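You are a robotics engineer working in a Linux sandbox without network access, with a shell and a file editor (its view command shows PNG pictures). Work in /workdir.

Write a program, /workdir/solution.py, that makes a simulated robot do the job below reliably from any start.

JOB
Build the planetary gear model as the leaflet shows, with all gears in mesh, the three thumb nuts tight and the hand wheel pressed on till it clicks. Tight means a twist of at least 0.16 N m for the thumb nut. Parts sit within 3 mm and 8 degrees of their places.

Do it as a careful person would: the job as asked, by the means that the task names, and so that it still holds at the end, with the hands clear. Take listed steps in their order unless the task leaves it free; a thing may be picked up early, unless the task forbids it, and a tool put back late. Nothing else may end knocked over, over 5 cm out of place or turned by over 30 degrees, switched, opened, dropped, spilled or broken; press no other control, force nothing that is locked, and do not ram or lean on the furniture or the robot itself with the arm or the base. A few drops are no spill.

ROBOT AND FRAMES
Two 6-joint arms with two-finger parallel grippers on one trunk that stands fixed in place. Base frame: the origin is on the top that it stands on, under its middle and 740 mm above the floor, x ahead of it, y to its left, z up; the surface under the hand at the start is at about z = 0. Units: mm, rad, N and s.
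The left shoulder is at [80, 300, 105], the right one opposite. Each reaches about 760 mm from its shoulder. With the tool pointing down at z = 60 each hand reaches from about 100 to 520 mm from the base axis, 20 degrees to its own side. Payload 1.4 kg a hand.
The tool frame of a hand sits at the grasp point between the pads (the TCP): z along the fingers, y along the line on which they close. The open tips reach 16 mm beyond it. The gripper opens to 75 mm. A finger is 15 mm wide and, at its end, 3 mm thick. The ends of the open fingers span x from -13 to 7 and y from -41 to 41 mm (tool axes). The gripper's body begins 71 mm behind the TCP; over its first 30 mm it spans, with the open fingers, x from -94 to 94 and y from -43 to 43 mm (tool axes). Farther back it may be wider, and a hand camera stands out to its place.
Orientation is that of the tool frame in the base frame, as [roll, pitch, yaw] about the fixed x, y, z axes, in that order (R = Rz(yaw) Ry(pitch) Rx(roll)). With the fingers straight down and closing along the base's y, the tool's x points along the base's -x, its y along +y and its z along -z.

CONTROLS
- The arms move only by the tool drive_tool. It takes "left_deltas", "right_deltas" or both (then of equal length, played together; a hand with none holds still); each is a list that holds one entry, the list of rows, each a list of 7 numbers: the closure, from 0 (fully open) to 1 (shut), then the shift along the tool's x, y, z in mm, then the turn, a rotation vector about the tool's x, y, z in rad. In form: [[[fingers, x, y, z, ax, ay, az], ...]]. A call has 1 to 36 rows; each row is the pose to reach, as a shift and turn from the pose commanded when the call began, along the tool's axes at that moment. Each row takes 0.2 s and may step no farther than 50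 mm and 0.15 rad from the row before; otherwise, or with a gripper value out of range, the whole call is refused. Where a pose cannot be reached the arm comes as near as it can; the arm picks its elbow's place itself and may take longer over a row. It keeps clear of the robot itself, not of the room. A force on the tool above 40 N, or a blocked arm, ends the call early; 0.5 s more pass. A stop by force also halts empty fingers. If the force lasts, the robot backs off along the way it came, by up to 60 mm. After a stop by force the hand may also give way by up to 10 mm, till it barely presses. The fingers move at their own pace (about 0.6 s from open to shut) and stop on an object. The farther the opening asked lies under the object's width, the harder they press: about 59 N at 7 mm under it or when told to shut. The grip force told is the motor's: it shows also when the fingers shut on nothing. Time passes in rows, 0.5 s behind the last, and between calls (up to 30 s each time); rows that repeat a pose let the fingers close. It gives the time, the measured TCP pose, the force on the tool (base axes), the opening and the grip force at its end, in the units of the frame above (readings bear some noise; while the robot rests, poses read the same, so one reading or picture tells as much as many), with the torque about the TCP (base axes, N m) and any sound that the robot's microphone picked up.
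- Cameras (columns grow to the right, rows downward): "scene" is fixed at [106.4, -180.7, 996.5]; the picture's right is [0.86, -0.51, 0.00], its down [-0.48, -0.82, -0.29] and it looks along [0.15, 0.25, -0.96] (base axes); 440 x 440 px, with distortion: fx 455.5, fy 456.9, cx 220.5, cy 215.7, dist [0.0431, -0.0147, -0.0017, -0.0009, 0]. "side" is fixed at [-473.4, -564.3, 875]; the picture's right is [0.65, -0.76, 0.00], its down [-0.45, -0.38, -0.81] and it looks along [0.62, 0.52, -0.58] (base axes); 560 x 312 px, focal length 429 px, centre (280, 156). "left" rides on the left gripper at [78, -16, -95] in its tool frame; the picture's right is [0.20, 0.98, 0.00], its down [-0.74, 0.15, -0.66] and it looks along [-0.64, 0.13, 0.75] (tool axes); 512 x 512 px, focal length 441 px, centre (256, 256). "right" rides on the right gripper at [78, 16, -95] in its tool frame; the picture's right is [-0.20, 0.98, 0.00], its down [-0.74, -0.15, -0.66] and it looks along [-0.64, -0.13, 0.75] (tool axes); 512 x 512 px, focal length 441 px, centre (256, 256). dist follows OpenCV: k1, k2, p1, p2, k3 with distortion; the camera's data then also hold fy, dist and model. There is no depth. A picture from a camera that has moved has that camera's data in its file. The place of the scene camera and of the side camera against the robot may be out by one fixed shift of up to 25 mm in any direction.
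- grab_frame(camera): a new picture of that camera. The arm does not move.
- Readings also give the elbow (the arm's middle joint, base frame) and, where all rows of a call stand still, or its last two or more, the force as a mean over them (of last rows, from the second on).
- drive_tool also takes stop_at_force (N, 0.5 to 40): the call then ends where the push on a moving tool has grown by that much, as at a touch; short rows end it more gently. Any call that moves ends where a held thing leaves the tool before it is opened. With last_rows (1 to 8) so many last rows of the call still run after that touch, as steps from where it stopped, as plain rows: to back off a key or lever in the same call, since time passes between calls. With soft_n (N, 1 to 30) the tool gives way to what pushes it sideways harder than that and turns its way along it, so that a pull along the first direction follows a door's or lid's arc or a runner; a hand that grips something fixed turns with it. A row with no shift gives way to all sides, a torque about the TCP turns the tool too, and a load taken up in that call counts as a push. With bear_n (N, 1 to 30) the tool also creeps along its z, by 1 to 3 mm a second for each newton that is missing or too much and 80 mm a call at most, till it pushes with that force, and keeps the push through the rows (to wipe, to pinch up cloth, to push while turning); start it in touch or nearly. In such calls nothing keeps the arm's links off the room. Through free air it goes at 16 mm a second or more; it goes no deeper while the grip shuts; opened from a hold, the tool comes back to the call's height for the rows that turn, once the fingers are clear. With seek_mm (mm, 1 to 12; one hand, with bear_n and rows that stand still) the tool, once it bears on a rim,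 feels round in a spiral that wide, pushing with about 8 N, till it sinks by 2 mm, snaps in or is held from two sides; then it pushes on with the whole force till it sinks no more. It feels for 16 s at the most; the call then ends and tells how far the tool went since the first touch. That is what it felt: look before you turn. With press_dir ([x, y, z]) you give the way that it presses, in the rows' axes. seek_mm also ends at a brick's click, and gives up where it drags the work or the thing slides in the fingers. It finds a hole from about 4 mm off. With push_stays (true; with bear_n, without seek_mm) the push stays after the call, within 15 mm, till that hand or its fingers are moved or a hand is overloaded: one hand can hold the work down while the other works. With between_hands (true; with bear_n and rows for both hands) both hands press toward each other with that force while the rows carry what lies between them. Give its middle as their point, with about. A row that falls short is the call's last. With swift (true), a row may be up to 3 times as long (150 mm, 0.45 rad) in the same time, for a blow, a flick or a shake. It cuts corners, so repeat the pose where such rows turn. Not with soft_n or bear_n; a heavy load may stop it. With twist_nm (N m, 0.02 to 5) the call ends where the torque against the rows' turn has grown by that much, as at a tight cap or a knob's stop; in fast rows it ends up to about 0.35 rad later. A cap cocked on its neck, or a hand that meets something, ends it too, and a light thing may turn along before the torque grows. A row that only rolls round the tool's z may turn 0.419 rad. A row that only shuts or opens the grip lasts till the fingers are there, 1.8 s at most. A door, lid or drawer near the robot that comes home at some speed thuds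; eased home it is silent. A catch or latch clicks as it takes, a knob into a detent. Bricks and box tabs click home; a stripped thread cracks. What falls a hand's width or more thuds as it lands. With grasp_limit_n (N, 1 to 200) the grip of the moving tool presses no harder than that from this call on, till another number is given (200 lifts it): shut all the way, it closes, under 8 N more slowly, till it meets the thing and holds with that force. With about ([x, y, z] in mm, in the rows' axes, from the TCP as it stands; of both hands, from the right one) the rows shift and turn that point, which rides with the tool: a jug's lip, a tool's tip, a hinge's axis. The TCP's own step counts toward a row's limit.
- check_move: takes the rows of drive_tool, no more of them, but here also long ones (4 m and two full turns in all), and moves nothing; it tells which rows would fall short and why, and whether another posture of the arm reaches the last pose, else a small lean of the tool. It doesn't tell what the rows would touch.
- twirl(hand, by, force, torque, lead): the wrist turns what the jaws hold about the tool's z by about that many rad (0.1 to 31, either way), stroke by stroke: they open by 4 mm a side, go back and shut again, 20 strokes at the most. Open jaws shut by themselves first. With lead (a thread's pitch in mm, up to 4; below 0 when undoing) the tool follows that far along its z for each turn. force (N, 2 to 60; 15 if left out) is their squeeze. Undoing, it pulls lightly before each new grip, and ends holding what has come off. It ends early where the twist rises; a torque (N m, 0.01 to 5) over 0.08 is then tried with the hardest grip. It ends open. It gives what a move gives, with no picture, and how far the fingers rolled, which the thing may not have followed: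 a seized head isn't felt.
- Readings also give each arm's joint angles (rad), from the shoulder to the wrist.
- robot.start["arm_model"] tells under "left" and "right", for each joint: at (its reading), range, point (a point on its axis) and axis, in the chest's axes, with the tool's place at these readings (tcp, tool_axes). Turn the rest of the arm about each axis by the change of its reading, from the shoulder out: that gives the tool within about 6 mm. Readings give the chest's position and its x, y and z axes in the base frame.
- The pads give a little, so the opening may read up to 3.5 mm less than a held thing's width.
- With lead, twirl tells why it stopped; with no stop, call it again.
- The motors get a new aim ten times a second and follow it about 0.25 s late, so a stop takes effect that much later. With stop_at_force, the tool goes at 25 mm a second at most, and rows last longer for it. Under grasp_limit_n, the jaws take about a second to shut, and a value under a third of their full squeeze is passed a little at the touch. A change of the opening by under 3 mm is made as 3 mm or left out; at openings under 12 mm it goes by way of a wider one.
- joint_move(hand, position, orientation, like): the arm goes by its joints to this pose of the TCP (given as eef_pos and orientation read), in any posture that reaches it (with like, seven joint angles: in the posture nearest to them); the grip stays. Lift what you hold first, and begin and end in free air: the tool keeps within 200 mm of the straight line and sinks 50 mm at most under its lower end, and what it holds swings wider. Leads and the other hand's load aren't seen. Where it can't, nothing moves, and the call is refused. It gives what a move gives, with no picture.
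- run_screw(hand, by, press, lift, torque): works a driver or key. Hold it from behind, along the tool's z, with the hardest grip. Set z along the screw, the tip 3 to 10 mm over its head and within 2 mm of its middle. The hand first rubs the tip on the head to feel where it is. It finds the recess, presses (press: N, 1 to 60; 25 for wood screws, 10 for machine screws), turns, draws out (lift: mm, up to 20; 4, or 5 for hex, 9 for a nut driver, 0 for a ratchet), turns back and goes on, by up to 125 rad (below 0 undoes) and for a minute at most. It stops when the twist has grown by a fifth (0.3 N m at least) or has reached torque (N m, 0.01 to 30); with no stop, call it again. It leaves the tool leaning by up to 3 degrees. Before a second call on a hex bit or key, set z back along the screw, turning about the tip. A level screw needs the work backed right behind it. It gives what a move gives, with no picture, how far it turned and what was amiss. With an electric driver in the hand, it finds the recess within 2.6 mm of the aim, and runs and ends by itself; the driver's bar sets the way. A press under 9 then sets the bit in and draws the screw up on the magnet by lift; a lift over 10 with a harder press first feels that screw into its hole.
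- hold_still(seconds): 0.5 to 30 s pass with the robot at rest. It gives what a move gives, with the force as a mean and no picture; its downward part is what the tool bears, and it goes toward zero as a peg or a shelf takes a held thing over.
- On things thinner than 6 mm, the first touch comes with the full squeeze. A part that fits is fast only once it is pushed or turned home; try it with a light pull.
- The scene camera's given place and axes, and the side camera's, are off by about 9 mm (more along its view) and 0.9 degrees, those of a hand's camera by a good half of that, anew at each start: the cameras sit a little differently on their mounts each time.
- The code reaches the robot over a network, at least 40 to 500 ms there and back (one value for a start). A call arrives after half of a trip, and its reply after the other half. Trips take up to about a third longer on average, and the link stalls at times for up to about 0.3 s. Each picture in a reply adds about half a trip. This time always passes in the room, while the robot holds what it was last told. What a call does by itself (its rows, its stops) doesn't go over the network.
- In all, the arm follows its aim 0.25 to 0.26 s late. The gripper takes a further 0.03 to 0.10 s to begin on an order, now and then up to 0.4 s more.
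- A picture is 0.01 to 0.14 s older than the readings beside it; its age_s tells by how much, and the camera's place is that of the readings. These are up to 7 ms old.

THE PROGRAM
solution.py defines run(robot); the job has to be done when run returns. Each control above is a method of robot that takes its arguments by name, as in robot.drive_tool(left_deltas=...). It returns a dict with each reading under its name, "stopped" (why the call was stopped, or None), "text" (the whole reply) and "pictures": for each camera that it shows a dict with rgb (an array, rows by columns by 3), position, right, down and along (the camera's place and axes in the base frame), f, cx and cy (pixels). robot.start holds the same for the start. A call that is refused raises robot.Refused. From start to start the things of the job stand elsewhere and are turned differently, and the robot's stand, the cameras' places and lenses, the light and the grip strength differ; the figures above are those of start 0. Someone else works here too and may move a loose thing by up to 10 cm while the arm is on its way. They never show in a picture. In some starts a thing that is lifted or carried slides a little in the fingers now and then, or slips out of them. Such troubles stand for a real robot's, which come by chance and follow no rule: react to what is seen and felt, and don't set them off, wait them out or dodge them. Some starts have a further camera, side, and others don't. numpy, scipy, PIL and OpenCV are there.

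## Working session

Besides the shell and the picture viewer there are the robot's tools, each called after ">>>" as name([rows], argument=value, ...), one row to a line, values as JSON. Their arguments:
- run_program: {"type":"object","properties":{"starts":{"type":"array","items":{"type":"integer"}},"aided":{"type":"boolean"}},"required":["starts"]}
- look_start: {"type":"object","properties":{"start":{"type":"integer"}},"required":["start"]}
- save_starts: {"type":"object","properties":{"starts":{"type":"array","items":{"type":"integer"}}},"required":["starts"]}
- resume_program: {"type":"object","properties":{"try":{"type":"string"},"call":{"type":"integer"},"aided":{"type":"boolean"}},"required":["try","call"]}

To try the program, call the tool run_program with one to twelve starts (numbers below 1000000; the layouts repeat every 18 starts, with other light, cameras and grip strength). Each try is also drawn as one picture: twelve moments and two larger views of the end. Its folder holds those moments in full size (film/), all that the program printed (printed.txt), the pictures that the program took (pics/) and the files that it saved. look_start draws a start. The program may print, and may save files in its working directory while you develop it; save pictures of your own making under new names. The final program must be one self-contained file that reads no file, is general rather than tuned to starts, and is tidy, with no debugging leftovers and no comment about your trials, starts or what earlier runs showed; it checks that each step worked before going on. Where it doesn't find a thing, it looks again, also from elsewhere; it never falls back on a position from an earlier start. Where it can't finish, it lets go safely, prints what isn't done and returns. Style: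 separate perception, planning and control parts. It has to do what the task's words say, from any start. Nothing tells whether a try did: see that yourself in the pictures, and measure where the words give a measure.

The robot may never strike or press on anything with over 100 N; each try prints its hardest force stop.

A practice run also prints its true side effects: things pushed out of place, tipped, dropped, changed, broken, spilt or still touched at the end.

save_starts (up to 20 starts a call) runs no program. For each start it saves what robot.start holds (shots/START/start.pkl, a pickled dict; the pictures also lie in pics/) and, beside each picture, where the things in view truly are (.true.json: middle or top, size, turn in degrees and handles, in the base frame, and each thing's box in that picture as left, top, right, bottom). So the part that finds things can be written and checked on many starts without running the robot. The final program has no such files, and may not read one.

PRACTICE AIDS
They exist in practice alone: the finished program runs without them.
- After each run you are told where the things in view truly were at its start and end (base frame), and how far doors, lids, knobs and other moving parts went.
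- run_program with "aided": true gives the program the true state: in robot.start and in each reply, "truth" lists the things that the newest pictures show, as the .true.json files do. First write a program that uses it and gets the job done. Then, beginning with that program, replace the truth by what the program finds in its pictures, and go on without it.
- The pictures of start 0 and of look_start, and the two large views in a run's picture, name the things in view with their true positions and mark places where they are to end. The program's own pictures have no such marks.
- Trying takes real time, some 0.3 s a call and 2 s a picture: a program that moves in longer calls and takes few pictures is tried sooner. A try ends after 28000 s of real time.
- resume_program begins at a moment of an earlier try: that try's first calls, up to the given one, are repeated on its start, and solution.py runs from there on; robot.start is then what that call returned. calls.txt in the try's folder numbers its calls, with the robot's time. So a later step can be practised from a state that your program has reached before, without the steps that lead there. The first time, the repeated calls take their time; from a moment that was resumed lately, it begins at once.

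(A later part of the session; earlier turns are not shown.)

```bash
cd /workdir; ls; wc -l src/*; cat build.py; cat src/00_head.py src/10_geometry.py
```

```text
__pycache__
base0.py
build.py
conv.py
core.py
crop.py
det.pkl
devlib.py
dv.py
err0.py
fing.pkl
fing0.py
fing1.py
fit1.py
geo0.py
geo1.py
kin0.py
mont.py
o.txt
obs.pkl
old
ov.py
p1.pkl
pics
runs
shots
solution.py
src
start0
sv.py
t1.py
t2.py
t3.py
t4.py
t5.py
t6.py
t7.py
t8.py
t9.py
truth.py
view
vis0.py
   12 src/00_head.py
  156 src/10_geometry.py
  236 src/20_shapes.py
  353 src/30_vision.py
  221 src/40_map.py
  175 src/45_scene.py
  187 src/50_plan.py
   98 src/60_hand.py
 1438 total
import glob,sys
def build(out,upto='99'):
    fs=[f for f in sorted(glob.glob('/workdir/src/*.py')) if f.split('/')[-1][:2]<=upto]
    open(out,'w').write(''.join(open(f).read() for f in fs).rstrip('\n')+'\n')
if __name__=='__main__':
    build('/workdir/core.py')
    if len(sys.argv)>1: build('/workdir/solution.py')
"""Builds the planetary gear model with two arms and their hand cameras.

Lengths are in mm, angles in rad, forces in N. A pose is a 4 x 4 matrix.
The frame of a part lies in the middle of its underside, z up.
"""
import itertools
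from dataclasses import dataclass, field

import cv2
import numpy as np
from scipy.spatial.transform import Rotation


# ======================================================================
# Geometry
# ======================================================================

PI = np.pi
UP = np.array([0.0, 0.0, 1.0])
POINTING_DOWN = np.diag([-1.0, 1.0, -1.0])
norm = np.linalg.norm


def rotation(vector):
    return cv2.Rodrigues(np.array(vector, float))[0]


def rotation_vector(R):
    return Rotation.from_matrix(R).as_rotvec()


def rx(a):
    return rotation((a, 0, 0))


def ry(a):
    return rotation((0, a, 0))


def rz(a):
    return rotation((0, 0, a))


def pose(R=None, p=(0, 0, 0)):
    T = np.eye(4)
    if R is not None:
        T[:3, :3] = R
    T[:3, 3] = p
    return T


def shift(x=0.0, y=0.0, z=0.0):
    return pose(p=(x, y, z))


def inverse(T):
    return pose(T[:3, :3].T, -T[:3, :3].T @ T[:3, 3])


def apply(T, points):
    return np.asarray(points, float) @ T[:3, :3].T + T[:3, 3]


def from_twist(x):
    return pose(rotation(x[3:]), x[:3])


def to_twist(T):
    return np.r_[T[:3, 3], rotation_vector(T[:3, :3])]


def skew(v):
    return np.array([[0, -v[2], v[1]], [v[2], 0, -v[0]], [-v[1], v[0], 0]])


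def adjoint(T):
    """Turns a small twist in the frame T into one in T's parent frame."""
    A = np.zeros((6, 6))
    A[:3, :3] = A[3:, 3:] = T[:3, :3]
    A[:3, 3:] = skew(T[:3, 3]) @ T[:3, :3]
    return A


def wrap(angle, period=2 * PI):
    return (angle + period / 2) % period - period / 2


def bearing_of(v):
    return np.arctan2(v[1], v[0])


def yaw_of(T):
    return bearing_of(T[:3, 0])


def tilt_of(T):
    return np.arccos(np.clip(T[2, 2], -1, 1))


def ray(angle):
    return np.array([np.cos(angle), np.sin(angle), 0.0])


def tool_axes(heading, lean=0.0, roll=0.0):
    """Fingers down; the camera looks toward `heading`, and the tips lean that way by `lean`."""
    return rz(heading) @ ry(-lean) @ rx(roll) @ POINTING_DOWN


def information(*sigmas):
    return np.diag(1 / np.square(sigmas))


class Linkage:
    """Closed-form kinematics of an arm: turns about z, y, y, y, x and z."""

    def __init__(self, model, chest):
        joints = [0, 1, 3, 4, 5, 6]
        point = np.array(model["point"])[joints] + chest
        axis = np.array(model["axis"])[joints]
        tool = pose(Rotation.from_matrix(np.array(model["tool_axes"]).T).as_matrix(), np.array(model["tcp"]) + chest)
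        wrist = point[5] + axis[5] * ((point[4] - point[5]) @ axis[5])
        self.foot = np.r_[point[0, :2], point[1, 2]]
        self.collar = norm(point[1] - self.foot)
        self.lengths = norm([point[2] - point[1], point[3] - point[2], wrist - point[3]], axis=1)
        self.hand = tool[:3, :3].T @ (tool[:3, 3] - wrist)
        sense = np.sign(np.sum(self.chain(self.angles(tool))[1] * axis, 1))
        travel = (np.array(model["range"])[joints] - np.array(model["at"])[joints, None]) * sense[:, None]
        self.low, self.high = (self.angles(tool)[:, None] + np.sort(travel)).T

    def chain(self, u, stretch=0.0):
        """The tool's pose, the joints' axes and a point on each of them."""
        upper, fore, neck = self.lengths + stretch
        out, side = ray(u[0]), ray(u[0] + PI / 2)
        pitch = np.cumsum(u[1:4])
        along = np.outer(np.cos(pitch), out) - np.outer(np.sin(pitch), UP)
        shoulder = self.foot + self.collar * out
        elbow = shoulder + upper * along[0]
        knuckle = elbow + fore * along[1]
        R = rz(u[0]) @ ry(pitch[2])
        wrist = knuckle - neck * R[:, 2]
        R = R @ rx(u[4]) @ rz(u[5])
        axes = np.array([UP, side, side, side, along[2], R[:, 2]])
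        R = R @ POINTING_DOWN
        return pose(R, wrist + R @ self.hand), axes, np.array([self.foot, shoulder, elbow, knuckle, wrist, wrist])

    def angles(self, T, stretch=0.0):
        """Joint angles for a pose of the tool, or None if it is too far away."""
        upper, fore, neck = self.lengths + stretch
        wrist = T[:3, 3] - T[:3, :3] @ self.hand - self.foot
        turn = bearing_of(wrist)
        M = rz(-turn) @ T[:3, :3] @ POINTING_DOWN
        pitch = np.arctan2(M[0, 2], M[2, 2])
        x = np.hypot(wrist[0], wrist[1]) - self.collar + neck * np.sin(pitch)
        z = wrist[2] + neck * np.cos(pitch)
        cosine = (x * x + z * z - upper ** 2 - fore ** 2) / (2 * upper * fore)
        if abs(cosine) > 1:
            return None
        bend = np.arccos(cosine)
        lift = -np.arctan2(z, x) - np.arctan2(fore * np.sin(bend), upper + fore * cosine)
        return np.array([turn, lift, bend, pitch - lift - bend,
                         -np.arcsin(np.clip(M[1, 2], -1, 1)), np.arctan2(M[1, 0], M[1, 1])])

    def margin(self, u):
        """How far the joints are from their ends and from a stretched elbow."""
        if u is None:
            return -1.0
        return min((u - self.low).min(), (self.high - u).min(), (u[2] - 0.35) / 2)
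```

```bash
cd /workdir; cat src/20_shapes.py
```

```text
# ======================================================================
# Shapes: what the parts look like. An edge is a row of (point, tangent).
# ======================================================================

def line(a, b, step):
    a, b = np.array(a, float), np.array(b, float)
    length = norm(b - a)
    n = max(1, int(round(length / step)))
    return np.c_[a + (np.arange(n)[:, None] + 0.5) / n * (b - a), np.tile((b - a) / length, (n, 1))]


def arc(r, z, step, middle=0.0, span=2 * PI, centre=(0, 0)):
    n = max(1, int(round(r * span / step)))
    a = middle + ((np.arange(n) + 0.5) / n - 0.5) * span
    return np.c_[centre[0] + r * np.cos(a), centre[1] + r * np.sin(a), z + 0 * a, -np.sin(a), np.cos(a), 0 * a]


def near_arc(r, z, step, eye, centre=(0, 0), far=False):
    return arc(r, z, step, bearing_of(eye[:2] - centre) + PI * far, 2.7, centre)


def flanks(r, z0, z1, step, eye, centre=(0, 0)):
    """The two lines along which a cylinder's side turns out of sight."""
    d = eye[:2] - centre
    half = np.arccos(min(1, r / max(norm(d), 1e-6)))
    a, b = (np.r_[centre, 0] + r * ray(bearing_of(d) + s * half) for s in (1, -1))
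    return np.r_[line(a + z0 * UP, a + z1 * UP, step), line(b + z1 * UP, b + z0 * UP, step)]


def repeated(edges, count):
    turns = [rz(2 * PI * k / count).T for k in range(count)]
    return np.vstack([np.c_[edges[:, :3] @ R, edges[:, 3:] @ R] for R in turns])


def teeth(count, root, tip, root_half, tip_half, z, step):
    """The face outline of a gear that has a tooth on its x axis."""
    return repeated(np.r_[
        line((root, -root_half, z), (tip, -tip_half, z), step), line((tip, tip_half, z), (root, root_half, z), step),
        arc(np.hypot(root, root_half), z, step, PI / count, 2 * PI / count - 2.6 * root_half / root)], count)


def behind_tubes(points, eye, tubes):
    """Which points are hidden by upright tubes (x, y, inner radius, outer radius, bottom, top)."""
    x, y, inner, outer, z0, z1 = np.array(tubes, float).T[:, :, None]
    d = eye - points
    rise = np.where(np.abs(d[:, 2]) < 1e-6, 1e-6, d[:, 2])
    s0, s1 = np.clip(np.sort([(z0 - points[:, 2]) / rise, (z1 - points[:, 2]) / rise], 0), 0, 1)
    ox, oy = points[:, 0] - x, points[:, 1] - y
    nearest = np.clip(-(ox * d[:, 0] + oy * d[:, 1]) / (d[:, 0] ** 2 + d[:, 1] ** 2 + 1e-9), s0, s1)
    r0, r1, least = (np.hypot(ox + s * d[:, 0], oy + s * d[:, 1]) for s in (s0, s1, nearest))
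    return ((s1 > s0) & (least < outer) & (np.maximum(r0, r1) > inner)).any(0)


class Shape:
    name = ""
    radius = height = 0.0
    period = 0.0            # the turn that maps it onto itself; 0 if it is round
    levels = (0.0, 6.0)     # heights at which it may rest: table and parts board
    face = None             # height of the face by which it is found, if not the top
    dark = False            # whether it is darker than anything behind it

    def tubes(self):
        """Tubes that make up the body."""
        return [(0, 0, -1, self.radius, 0, self.height)]

    def edges(self, eye, step):
        raise NotImplementedError

    def hides(self, points, eye, grow):
        return behind_tubes(points, eye, np.array(self.tubes()) + np.array([0, 0, -1, 1, -1, 1]) * grow)

    def outline(self, eye, step):
        edges = self.edges(eye, step)
        return edges[~self.hides(edges[:, :3], eye, -0.6)]


class Bush(Shape):
    """A round part with a bore. Its full width begins at `foot`; `circles` (radius, height) are seen on it."""

    def __init__(self, name, radius, height, circles, foot=0.0, levels=Shape.levels):
        self.name, self.radius, self.height = name, radius, height
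        self.circles, self.foot, self.levels = circles, foot, levels

    def tubes(self):
        return [(0, 0, 4.3, self.radius, self.foot, self.height)]

    def edges(self, eye, step):
        r, h = self.radius, self.height
        return np.vstack([arc(r, h, step), near_arc(r, self.foot, step, eye), flanks(r, self.foot + 0.5, h - 0.5, step, eye)]
                         + [arc(r, z, step) for r, z in self.circles])


class Planet(Shape):
    name, radius, height, period = "planet gear", 20.5, 12.0, PI / 6
    tooth = (14.42, 20.15, 1.85, 0.69)
    bore = 7.45

    def tubes(self):
        return [(0, 0, self.bore, 18.0, 0, self.height)]

    def edges(self, eye, step):
        return np.r_[teeth(12, *self.tooth, self.height, step), arc(self.bore, self.height, step)]


class Sun(Shape):
    name, radius, height, period, face = "sun gear", 20.5, 46.0, PI / 6, 12.0
    shaft, shoulder, stub, crown = 7.9, 36.0, 4.9, 3.8

    def tubes(self):
        return [(0, 0, -1, 18.0, 0, self.face), (0, 0, -1, self.shaft + 0.3, 0, self.shoulder),
                (0, 0, -1, self.stub, 0, self.height - 0.6)]

    def edges(self, eye, step):
        steep = eye[2] - self.height > norm(eye[:2])
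        return np.r_[teeth(12, *Planet.tooth, self.face, step), near_arc(self.shaft, self.face, step, eye),
                     flanks(self.shaft, self.face + 1, self.shoulder - 1, step, eye),
                     flanks(self.stub, self.shoulder + 1, self.height - 1.5, step, eye),
                     near_arc(*((self.stub, self.height - 1.1) if steep else (self.crown, self.height)), step, eye, far=True)]


class Ring(Shape):
    name, radius, height, period = "ring gear", 66.0, 20.0, PI / 18
    tooth = (57.2, 53.6, 2.62, 1.05)

    def tubes(self):
        return [(0, 0, 54.0, self.radius, 0, self.height)]

    def edges(self, eye, step):
        r, h = self.radius, self.height
        return np.r_[arc(r, h, step), near_arc(r, 0, step, eye), flanks(r, 1, h - 1, step, eye),
                     teeth(36, *self.tooth, h, step)]


class Bridge(Shape):
    name, radius, height, period, levels = "bridge", 47.0, 6.0, 2 * PI / 3, (0.0, 6.0, 20.0)
    span, end, crotch, hole, bore = 36.0, 11.0, 17.2, 4.15, 8.3

    def tubes(self):
        return [(0, 0, self.bore, 17.0, 0, self.height)] + [
            (*r * ray(k * self.period)[:2], inner, 11.5, 0, self.height)
            for k in range(3) for r, inner in ((22, -1), (self.span, self.hole))]

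    def rim(self, z, step):
        corner = self.crotch * ray(PI / 3)
        d = corner - self.span * ray(0)
        half = bearing_of(d) - np.arccos(self.end / norm(d))
        a, b = corner + z * UP, self.span * ray(0) + self.end * ray(half) + z * UP
        mirror = np.array([1, -1, 1])
        return repeated(np.r_[line(a * mirror, b * mirror, step), arc(self.end, z, step, 0, 2 * half, (self.span, 0)),
                              line(b, a, step)], 3)

    def edges(self, eye, step):
        low = self.rim(0, step)
        sight = (eye - low[:, :3]) / norm(eye)
        return np.r_[self.rim(self.height, step), low[np.cross(sight, low[:, 3:])[:, 2] > 0.25],
                     repeated(arc(self.hole, self.height, step, centre=(self.span, 0)), 3), arc(self.bore, self.height, step)]


class Wheel(Shape):
    name, radius, height, foot = "hand wheel", 21.9, 22.0, 13.3
    flat, shoulder = 21.25, 21.25

    def tubes(self):
        return [(0, 0, -1, self.radius, self.foot, self.height), (0, 0, -1, 10.0, 0, self.foot)]

    def edges(self, eye, step):
        return np.r_[near_arc(self.flat, self.height, step, eye, far=True), near_arc(self.radius, self.shoulder, step, eye),
                     near_arc(self.radius, self.foot, step, eye), flanks(self.radius, self.foot, self.shoulder, step, eye)]


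class Base(Shape):
    """The slate with its pins. Its frame lies in the middle of its top, x toward a post."""
    name, radius, height, period, levels = "base", 75.0, 0.0, 2 * PI, (25.0,)
    bevel, shank, thread, post_top, thread_foot, pin_top = 1.35, 3.75, 4.03, 51.0, 36.4, 28.0
    posts = [36.0 * ray(k * 2 * PI / 3) for k in range(3)]

    def __init__(self):
        self.mounted = []       # (shape, pose) of the parts that are on it

    def tubes(self):
        pins = [(*p[:2], -1, self.shank, 0, self.post_top - 1) for p in self.posts] + [(0, 0, -1, self.shank, 0, self.pin_top - 2)]
        return pins + [(*apply(T, (x, y, 0))[:2], inner, outer, z0 + T[2, 3], z1 + T[2, 3])
                       for shape, T in self.mounted for x, y, inner, outer, z0, z1 in shape.tubes()]

    def edges(self, eye, step):
        edges = []
        for k in range(4):
            R = rz(k * PI / 2)
            reach, z = (self.radius, -self.bevel) if eye @ R[:, 0] - self.radius + eye[2] > 0 else (self.radius - self.bevel, 0)
            edges.append(line(R @ (reach, -73, z), R @ (reach, 73, z), 2 * step))
        for c in (p[:2] for p in self.posts):
            edges += [flanks(self.shank, 2, self.thread_foot - 1, 2 * step, eye, c), near_arc(self.shank, 0, step, eye, c),
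                      flanks(self.thread, self.thread_foot + 1, self.post_top - 2, step, eye, c),
                      near_arc(self.thread, self.thread_foot, step, eye, c), arc(3.0, self.post_top, step, centre=c)]
        edges += [flanks(self.shank, 2, self.pin_top - 3, 2 * step, eye), near_arc(self.shank, 0, step, eye),
                  near_arc(self.shank, self.pin_top - 1.9, step, eye), arc(2.3, self.pin_top, step)]
        for shape, T in self.mounted:
            if isinstance(shape, Bush):
                edges.append(shape.edges(eye - T[:3, 3], 2 * step) + np.r_[T[:3, 3], 0, 0, 0])
        return np.vstack(edges)


SPACER = Bush("spacer", 9.08, 8.0, [(4.08, 7.35)], foot=0.15)
BEARING = Bush("bearing", 11.05, 7.0, [(9.3, 7.0), (6.0, 7.0)], levels=(0.0, 6.0, 14.0))
SLEEVE = Bush("sleeve", 6.5, 18.0, [(4.6, 18.0)])
NUT = Bush("thumb nut", 12.15, 15.0, [(3.95, 15.0)], foot=5.1)
PLANET, SUN, RING, BRIDGE, WHEEL = Planet(), Sun(), Ring(), Bridge(), Wheel()

# Corners of the finger on the tool's +y side; y is counted from its pad.
FINGER = np.array([[-52.1, 2.5, -37.3], [-17.95, 0.1, 0.2], [-4.96, 0.07, 14.7], [5.55, 0, 14.4],
                   [6.0, 2.7, 15.3], [6.1, 7.6, -12.4], [6.4, 23.0, -49.6], [6.2, 3.0, -55.0]])
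FINGER_ROOT = np.array([[6, 0, -70], [6, 26, -70], [-70, 0, -60], [-70, 20, -60], [6, 0, -12]])
TIP = 16.0


def on_finger(points, side, opening):
    return np.asarray(points, float) * (1, side, 1) + (0, side * opening / 2, 0)


class Fingers(Shape):
    dark = True

    def __init__(self, opening):
        self.opening = opening

    def outline(self, eye, step):
        edges = []
        for side in (1, -1):
            corner = on_finger(FINGER, side, self.opening)
            outside = side * eye[1] - self.opening / 2
            pairs = [(3, 4), (4, 5), (5, 6)] + [(0, 1), (1, 2), (2, 3)] * int(outside < -4) + [(7, 3)] * int(outside > 3)
            for a, b in (corner[list(pair[::side])] for pair in pairs):
                edges.append(line(a + 0.08 * (b - a), b - 0.08 * (b - a), step * (1 if min(a[2], b[2]) > 0 else 2.5)))
        return np.vstack(edges)
```

```bash
cd /workdir; cat src/30_vision.py
```

```text
# ======================================================================
# Perception: edges in pictures, and shapes fitted to them
# ======================================================================

def sample(image, uv):
    grid = uv.reshape(uv.shape[0], -1, 2).astype(np.float32)
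    return cv2.remap(image, grid, None, cv2.INTER_LINEAR, borderMode=cv2.BORDER_REPLICATE).reshape(*uv.shape[:-1], -1)


def oriented_edges(image):
    """Twelve maps of how plain an edge is, from 0 to 1; the normal of map k points at k * 15 degrees."""
    gx, gy = (cv2.Scharr(image, -1, *d, scale=1 / 32) for d in ((1, 0), (0, 1)))
    xx, xy, yy = (cv2.transform(a * b, np.full((1, 3), 1 / 3)) for a, b in ((gx, gx), (gx, gy), (gy, gy)))
    across = np.array([np.sqrt(np.maximum(c * c * xx + 2 * c * s * xy + s * s * yy, 0))
                       for c, s, _ in np.float32([ray(k * PI / 12) for k in range(12)])])
    grade = np.maximum(across - np.roll(across, 6, 0) - 0.5, 0) / (cv2.blur(image.mean(2), (3, 3)) + 25)
    return grade / (grade + 0.05)


def smeared(maps, blur):
    reach = cv2.getStructuringElement(cv2.MORPH_ELLIPSE, (2 * (blur // 2) + 1,) * 2)
    return np.array([cv2.GaussianBlur(cv2.dilate(m, reach), (0, 0), 0.6 * blur) for m in maps])


@dataclass
class Fit:
    """A shape fitted to a picture. The edges' cost of a twist x from `pose` is x'Hx - 2b'x."""
    pose: np.ndarray        # in the camera's frame
    H: np.ndarray
    b: np.ndarray
    score: float            # how well the visible outline lies on edges, 0 to 1
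    seen: float             # the share of the outline that is in view


class Picture:
    def __init__(self, frame, balance=1.0):
        self.frame, self.rgb, self.f = frame, frame["rgb"], frame["f"]
        self.centre = np.array([frame["cx"], frame["cy"]]) - 0.5
        axes = np.stack([frame["right"], frame["down"], frame["along"]], 1)
        self.reported = pose(Rotation.from_matrix(axes).as_matrix(), frame["position"])
        self.image = cv2.GaussianBlur(np.float32(self.rgb * balance), (0, 0), 0.6)
        self.gx = cv2.Scharr(self.image, -1, 1, 0, scale=1 / 32)
        self.gy = cv2.Scharr(self.image, -1, 0, 1, scale=1 / 32)
        self.light = cv2.GaussianBlur(self.image.mean(2), (0, 0), 2)
        self.clear = np.ones(self.rgb.shape[:2], bool)
        self.maps = {}

    def project(self, points):
        return self.centre + self.f * points[..., :2] / np.maximum(points[..., 2:], 1)

    def mask_gripper(self, mount, opening):
        pieces = [[(x, y, z) for x in (8, -60) for y in (-60, 60) for z in (-64, -85)]]
        for side in (1, -1):
            pieces += [on_finger(p, side, opening) for p in (FINGER[1:6], np.r_[FINGER[[0, 1, 5, 6, 7]], FINGER_ROOT])]
        mask = np.zeros(self.clear.shape, np.uint8)
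        for piece in pieces:
            cv2.fillConvexPoly(mask, cv2.convexHull(np.round(self.project(apply(inverse(mount), piece))).astype(np.int32)), 1)
        self.clear = cv2.dilate(mask, np.ones((7, 7), np.uint8)) == 0

    def shows(self, uv):
        size = np.array(self.clear.shape[::-1])
        at = np.clip(np.round(uv), 0, size - 1).astype(int)
        return ((at > 1) & (at < size - 2)).all(-1) & self.clear[at[..., 1], at[..., 0]]

    def trace(self, T, edges):
        """Edges as points in the camera's frame, their pixels and their normals in the picture."""
        points = apply(T, edges[:, :3])
        uv = self.project(points)
        t = self.project(points + 0.1 * edges[:, 3:] @ T[:3, :3].T) - uv
        return points, uv, t[:, ::-1] * (-1, 1) / (norm(t, axis=1)[:, None] + 1e-9)

    def contrast(self, uv, normal, along=(0.0,), dark=False):
        """Strength of the edges with these normals at these pixels: raw, and graded from 0 to 1.

        With `dark`, only edges count whose darker side is the one the normal points to."""
        tangent = normal[..., ::-1] * (-1, 1)
        gx, gy = (np.mean([sample(g, uv + k * tangent) for k in along], 0) for g in (self.gx, self.gy))
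        across, aslant = (np.sqrt(np.mean((gx * d[..., :1] + gy * d[..., 1:]) ** 2, -1)) for d in (normal, tangent))
        grade = np.maximum(across - aslant - 0.4, 0) / (sample(self.light, uv)[..., 0] + 25)
        if dark:
            grade *= np.sum(gx * normal[..., :1] + gy * normal[..., 1:], -1) < 0
        return across, grade / (grade + 0.04) * self.shows(uv)

    def nearest_edges(self, uv, normal, reach, dark):
        """For each pixel, the offset along its normal to the likeliest edge, and that edge's grade."""
        steps = np.arange(-reach - 0.5, reach + 0.51, 0.5)
        raw, grade = self.contrast(uv[:, None] + steps[:, None] * normal[:, None], normal[:, None], (-1, 0, 1), dark)
        a, b, c = raw[:, :-2], raw[:, 1:-1], raw[:, 2:]
        grade = grade[:, 1:-1] * ((b >= a) & (b > c))
        offset = steps[1:-1] + np.clip(0.25 * (a - c) / np.minimum(a - 2 * b + c, -1e-6), -0.5, 0.5)
        best = np.arange(len(uv)), np.argmax(grade * np.exp(-(offset / reach) ** 2), 1)
        return offset[best], grade[best]

    def visible(self, shape, T, others=(), spacing=3.0, slop=1.0):
        """The edges of a shape at T that should be in view, and their share of its outline."""
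        eye = inverse(T)[:3, 3]
        edges = shape.outline(eye, spacing * norm(eye) / self.f)
        points = apply(T, edges[:, :3])
        keep = self.shows(self.project(points)) & (points[:, 2] > 20)
        for other, place in others:
            back = inverse(place)
            keep &= ~other.hides(apply(back, points), back[:3, 3], slop)
        return edges[keep], keep.mean() if len(keep) else 0.0

    def sensitivity(self, T, edges, points, normal):
        """How far each edge moves along its normal, in pixels, for a twist of the shape."""
        g = self.f / points[:, 2:] * np.c_[normal, -np.sum(normal * points[:, :2], 1) / points[:, 2]] @ T[:3, :3]
        return np.c_[g, np.cross(edges[:, :3], g)]

    def edge_maps(self, blur):
        if blur not in self.maps:
            self.maps[blur] = smeared(self.edge_maps(0), blur) if blur else oriented_edges(self.image) * self.clear
        return self.maps[blur]

    def search(self, shape, T, covariance, others=(), count=400):
        """The pose near T at which a shape meets most edges, found by a shrinking random search."""
        edges = self.visible(shape, T, others)[0]
        if len(edges) < 6:
            return T
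        edges = edges[np.linspace(0, len(edges) - 1, min(len(edges), 140)).astype(int)]
        points, _, normal = self.trace(T, edges)
        J = self.sensitivity(T, edges, points, normal)
        stiffness, prior = J.T @ J / len(J), np.linalg.inv(covariance)
        spread = np.sqrt(np.trace(stiffness @ covariance))
        facing = np.round(bearing_of(normal.T) * 12 / PI).astype(int) % 12
        random = np.random.default_rng(0)
        x = random.standard_normal((3 * count, 6)) @ np.linalg.cholesky(covariance).T
        for blur in [b for b in (6, 6, 4, 4) if b < 0.6 * spread] + [2, 2, 1, 1]:
            turned = np.einsum("kij,nj->kni", Rotation.from_rotvec(x[:, 3:]).as_matrix(), edges[:, :3], optimize=True)
            at = np.clip(np.round(self.project(apply(T, turned + x[:, None, :3]))), 0, self.clear.shape[0] - 1).astype(int)
            score = self.edge_maps(blur)[facing, at[..., 1], at[..., 0]].mean(1) - 0.003 * np.sum(x @ prior * x, 1)
            best = x[np.argsort(-score)[:count // 16]]
            stride = np.linalg.cholesky(np.linalg.inv(stiffness / (0.4 * blur) ** 2 + 4 * prior))
            x = np.r_[best, np.repeat(best, 16, 0) + random.standard_normal((16 * len(best), 6)) @ stride.T]
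        return T @ from_twist(best[0])

    def fit(self, shape, T, prior, reaches=(4, 3, 2, 2), others=(), mean=None):
        """Fits a shape's pose to the edges near it; `prior` is the information about `mean`, in the shape's frame."""
        mean = T if mean is None else mean
        for reach in reaches:
            edges, seen = self.visible(shape, T, others)
            if len(edges) < 6:
                return Fit(T, np.zeros((6, 6)), np.zeros(6), 0.0, 0.0)
            points, uv, normal = self.trace(T, edges)
            offset, grade = self.nearest_edges(uv, normal, reach, shape.dark)
            J = self.sensitivity(T, edges, points, normal)
            x, away, scale = np.zeros(6), to_twist(inverse(mean) @ T), max(0.6, 0.3 * reach)
            for _ in range(4):
                weight = grade / (1 + ((offset - J @ x) / scale) ** 2) ** 2 / scale ** 2
                H, b = J.T @ (J * weight[:, None]), J.T @ (weight * offset)
                x = np.linalg.solve(H + prior, b - prior @ away)
            T = T @ from_twist(x)
        return Fit(T, H, b - H @ x, np.mean(grade * np.exp(-0.5 * ((offset - J @ x) / 0.8) ** 2)), seen)


def nominal_mount(side):
    """Where a hand's camera is meant to sit, in the tool's frame."""
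    s = 1 if side == "left" else -1
    right, along = np.array([0.203 * s, 0.979, 0]), np.array([-0.643, 0.1333 * s, 0.754])
    return pose(Rotation.from_matrix(np.stack([right, np.cross(along, right), along], 1)).as_matrix(), (77.8, -16 * s, -94.5))


def measure_mount(pictures, side, opening):
    """Where the camera really sits, from the outline of the dark fingers in its pictures."""
    picture = Picture({**pictures[0].frame, "rgb": np.mean([p.rgb for p in pictures], 0)})
    fingers, nominal = Fingers(opening), inverse(nominal_mount(side))
    steps = np.arange(-50.0, 51, 2)
    shifts = np.array(list(itertools.product(steps, steps)))
    light = np.log(picture.image.mean(2) + 15)
    back = adjoint(nominal)
    prior = back.T @ information(5, 5, 5, 0.006, 0.006, 0.006) @ back
    fits = []
    for depth in (-8, 0, 8):
        T = shift(z=depth) @ nominal
        _, uv, normal = picture.trace(T, picture.visible(fingers, T, spacing=8)[0])
        outside, inside = (sample(light, uv[:, None] + shifts + k * normal[:, None]) for k in (-5, 5))
        T = shift(*shifts[np.tanh(2 * (outside - inside)).mean(0).argmax()] * 130 / picture.f) @ T
        fits.append(picture.fit(fingers, T, prior, (10, 7, 5, 4, 3, 2, 2), mean=nominal))
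    return inverse(max(fits, key=lambda f: f.score).pose)


class Ground:
    """A picture laid flat on a level plane, to search it for the faces of parts."""
    RANGE = 480.0

    def __init__(self, picture, camera, z, grain):
        self.z, self.grain = z, grain
        corners = np.array([(u, v, 1.0) for u in (-0.58, 0.58) for v in (-0.58, 0, 0.58)]) @ camera[:3, :3].T
        corners *= ((camera[2, 3] - z) / np.maximum(-corners[:, 2], 0.05))[:, None]
        corners = camera[:2, 3] + corners[:, :2] * np.minimum(1, self.RANGE / norm(corners, axis=1))[:, None]
        self.origin = corners.min(0) - 30
        x, y = np.meshgrid(*(np.arange(a, b, grain) for a, b in zip(self.origin, corners.max(0) + 30)))
        points = apply(inverse(camera), np.dstack([x, y, z + 0 * x]))
        uv = picture.project(points)
        self.shown = (picture.shows(uv) & (points[..., 2] > 20) & (norm(points, axis=2) < self.RANGE)).astype(np.float32)
        self.rgb = sample(cv2.GaussianBlur(picture.image, (0, 0), 0.6 * grain), uv)
        self.grades = oriented_edges(self.rgb) * self.shown

    def total(self, maps, offsets):
        """The mean of these maps, each read at its offset from every cell."""
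        cells = np.round(offsets / self.grain).astype(int)
        h, w = self.shown.shape
        out = np.zeros((h, w), np.float32)
        for source, (i, j) in zip(maps, cells):
            if abs(i) < w and abs(j) < h:
                out[max(-j, 0):h - max(j, 0), max(-i, 0):w - max(i, 0)] += source[max(j, 0):h + min(j, 0), max(i, 0):w + min(i, 0)]
        return out / len(cells)

    def search(self, edges, spots, colour, turns, blur, least, count):
        """Poses of the best matches to a face that has these edges, and this colour at these spots."""
        grades = smeared(self.grades, blur)
        colour = np.float32(colour(self.rgb)) * self.shown
        scores = []
        for turn in turns:
            R = rz(turn).T
            facing = np.round((bearing_of(edges[:, 3:].T) + turn + PI / 2) * 12 / PI).astype(int) % 12
            at = (edges[:, :3] @ R)[:, :2]
            if turn == turns[0] or len(turns) > 4:
                shown = np.maximum(self.total([self.shown] * len(at), at), 0.65)
                tint = self.total([colour] * len(spots), (spots @ R)[:, :2]) / shown
            scores.append(self.total([grades[k] for k in facing], at) / shown * np.minimum(tint, 1))
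        best, which = np.max(scores, 0), np.argmax(scores, 0)
        found = []
        while len(found) < count and best.max() > least:
            j, i = np.unravel_index(best.argmax(), best.shape)
            found.append(pose(rz(turns[which[j, i]]), (*(self.origin + self.grain * np.array([i, j])), self.z)))
            cv2.circle(best, (int(i), int(j)), int(min(np.abs(edges[:, :2]).max(), 30) / self.grain) + 1, 0, -1)
        return found


def ramp(x, low, high):
    return np.clip((x - low) / (high - low), 0, 1)


def find_base(picture, camera, base, loose, others=()):
    """The best fit of the base anywhere in a picture, or None. `loose` allows for an uncalibrated camera."""
    ground = Ground(picture, camera, base.levels[0], 3.0)
    bright = np.percentile(ground.rgb.max(2)[ground.shown > 0], 75)

    def slate(rgb):
        return ramp(rgb.max(2) / bright, 1.0, 0.72) * ramp(rgb.min(2) / (rgb.max(2) + 8), 0.5, 0.65)

    square = repeated(line((75, -70, 0), (75, 70, 0), 16), 4)
    spots = np.r_[square[::2, :3] * 0.8, square[1::3, :3] * 0.5]
    prior = information(12, 12, 12, 0.05, 0.05, 0.06) if loose else information(8, 8, 2, 0.01, 0.01, 0.06)
    fits = []
    for T in ground.search(square, spots, slate, np.arange(0, PI / 2, PI / 36), 3 if loose else 2, 0.1, 2):
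        for k in range(4):
            start = inverse(camera) @ T @ pose(rz(k * PI / 2))
            start = picture.search(base, start, np.linalg.inv(prior), others)
            fits.append(picture.fit(base, start, prior, (5, 4, 3, 2, 2), others))
    best = max(fits, key=lambda f: f.score * min(f.seen, 0.6), default=None)
    return best if best and best.score > 0.45 and best.seen > 0.55 else None


def red(rgb):
    return ramp(rgb[..., 1] / (rgb[..., 0] + 1), 0.66, 0.45) * ramp(rgb[..., 0], 20, 40)


def yellow(rgb):
    return ramp((rgb[..., 1] - rgb[..., 2]) / (rgb[..., 0] + 10), 0.27, 0.42)


def white(rgb):
    return ramp(rgb[..., 2] / (rgb[..., 0] + 1), 0.55, 0.72) * ramp(rgb.min(-1), 50, 90)


def black(rgb):
    return ramp(rgb.max(-1), 85, 45)


def blue(rgb):
    return ramp(rgb[..., 2] / (rgb[..., 0] + 10), 1.25, 1.7)


def brass(rgb):
    return np.maximum(yellow(rgb), ramp(rgb[..., 0], 130, 200) * ramp(rgb[..., 2] / (rgb[..., 0] + 1), 1.02, 0.92))


def any_colour(rgb):
    return np.ones(rgb.shape[:-1])


# For each part, the large ones first: the colour of its face, the radius of a circle there
# that has this colour, and the height at which to look for the face.
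LOOKS = {RING: (blue, 62.0, 26), BRIDGE: (any_colour, 13.0, 26), WHEEL: (red, 14.0, 26), SUN: (red, 12.0, 12),
         PLANET: (yellow, 11.0, 12), BEARING: (red, 7.7, 20), NUT: (brass, 8.0, 20), SPACER: (white, 6.8, 12),
         SLEEVE: (black, 3.0, 20)}


def face_height(shape):
    return shape.face or shape.height


def colour_match(picture, shape, T):
    """How well a shape at T (in the camera's frame) has its colour, from 0 to 1."""
    colour, radius, _ = LOOKS[shape]
    spots = arc(radius, face_height(shape), radius / 4)
    if shape in (NUT, SLEEVE):
        colour = yellow if shape is NUT else black
        spots = arc(shape.radius, (shape.foot + shape.height) / 2, 1.0, bearing_of(inverse(T)[:3, 3]), 1.8)
    uv = picture.project(apply(T, spots[:, :3]))
    uv = uv[picture.shows(uv)]
    return float(colour(sample(picture.image, uv[None])).mean()) if len(uv) else 0.5


def steepness(T):
    """The sine of the angle at which the camera looks down on the face of a shape at T."""
    return inverse(T)[2, 3] / norm(T[:3, 3])


def fit_shape(picture, shape, T, covariance, others=()):
    """Fits a shape that is believed to be at T, with this covariance."""
    covariance = np.array(covariance)
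    if not shape.period:
        covariance[5] = covariance[:, 5] = 0
        covariance[5, 5] = 1e-8
    start = picture.search(shape, T, covariance, others)
    fit = picture.fit(shape, start, np.linalg.inv(covariance), (3, 2, 2), others, T)
    if steepness(fit.pose) < 0.25 or shape in LOOKS and colour_match(picture, shape, fit.pose) < 0.4:
        fit.score *= 0.5
    return fit


def detect(picture, camera, shapes, wanted, others=()):
    """Finds parts of these shapes that `others` do not account for, at poses for which `wanted` holds."""
    grounds, found, others = {}, [], list(others)
    for shape in (s for s in LOOKS if s in shapes):
        colour, radius, z = LOOKS[shape]
        grain = 2.0 if shape.radius > 21 else 1.25
        if (z, grain) not in grounds:
            grounds[z, grain] = Ground(picture, camera, z, grain)
        edges = shape.edges(1000 * UP, 1.0)
        edges = edges[np.abs(edges[:, 2] - face_height(shape) + 0.7) < 0.8]
        edges = edges[np.linspace(0, len(edges) - 1, 48).astype(int)]
        turns = np.arange(0, shape.period, PI / 24) if shape.period else [0.0]
        for T in grounds[z, grain].search(edges, arc(radius, 0, radius / 2)[:, :3], colour, turns, 2, 0.2, 7):
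            T = T @ shift(z=-face_height(shape))
            start = inverse(camera) @ T
            if not wanted(shape, T) or picture.visible(shape, start, others, slop=2.5)[1] < 0.5:
                continue
            sight = (T[:3, 3] - camera[:3, 3]) @ T[:3, :3] / (camera[2, 3] - z)
            covariance = np.diag([1.5, 1.5, 1.0, 0.015, 0.015, 0.1]) ** 2 + np.pad(25 * np.outer(sight, sight), (0, 3))
            fit = fit_shape(picture, shape, start, covariance, others)
            if fit.score < 0.66:
                leaning = fit_shape(picture, shape, start, covariance + np.diag([2, 2, 2, 0.2, 0.2, 0]) ** 2, others)
                fit = leaning if leaning.score > fit.score + 0.08 else fit
            if fit.score > 0.5 and fit.seen > 0.6 and wanted(shape, camera @ fit.pose):
                found.append((shape, fit))
                others.append((shape, fit.pose))
    return found
```

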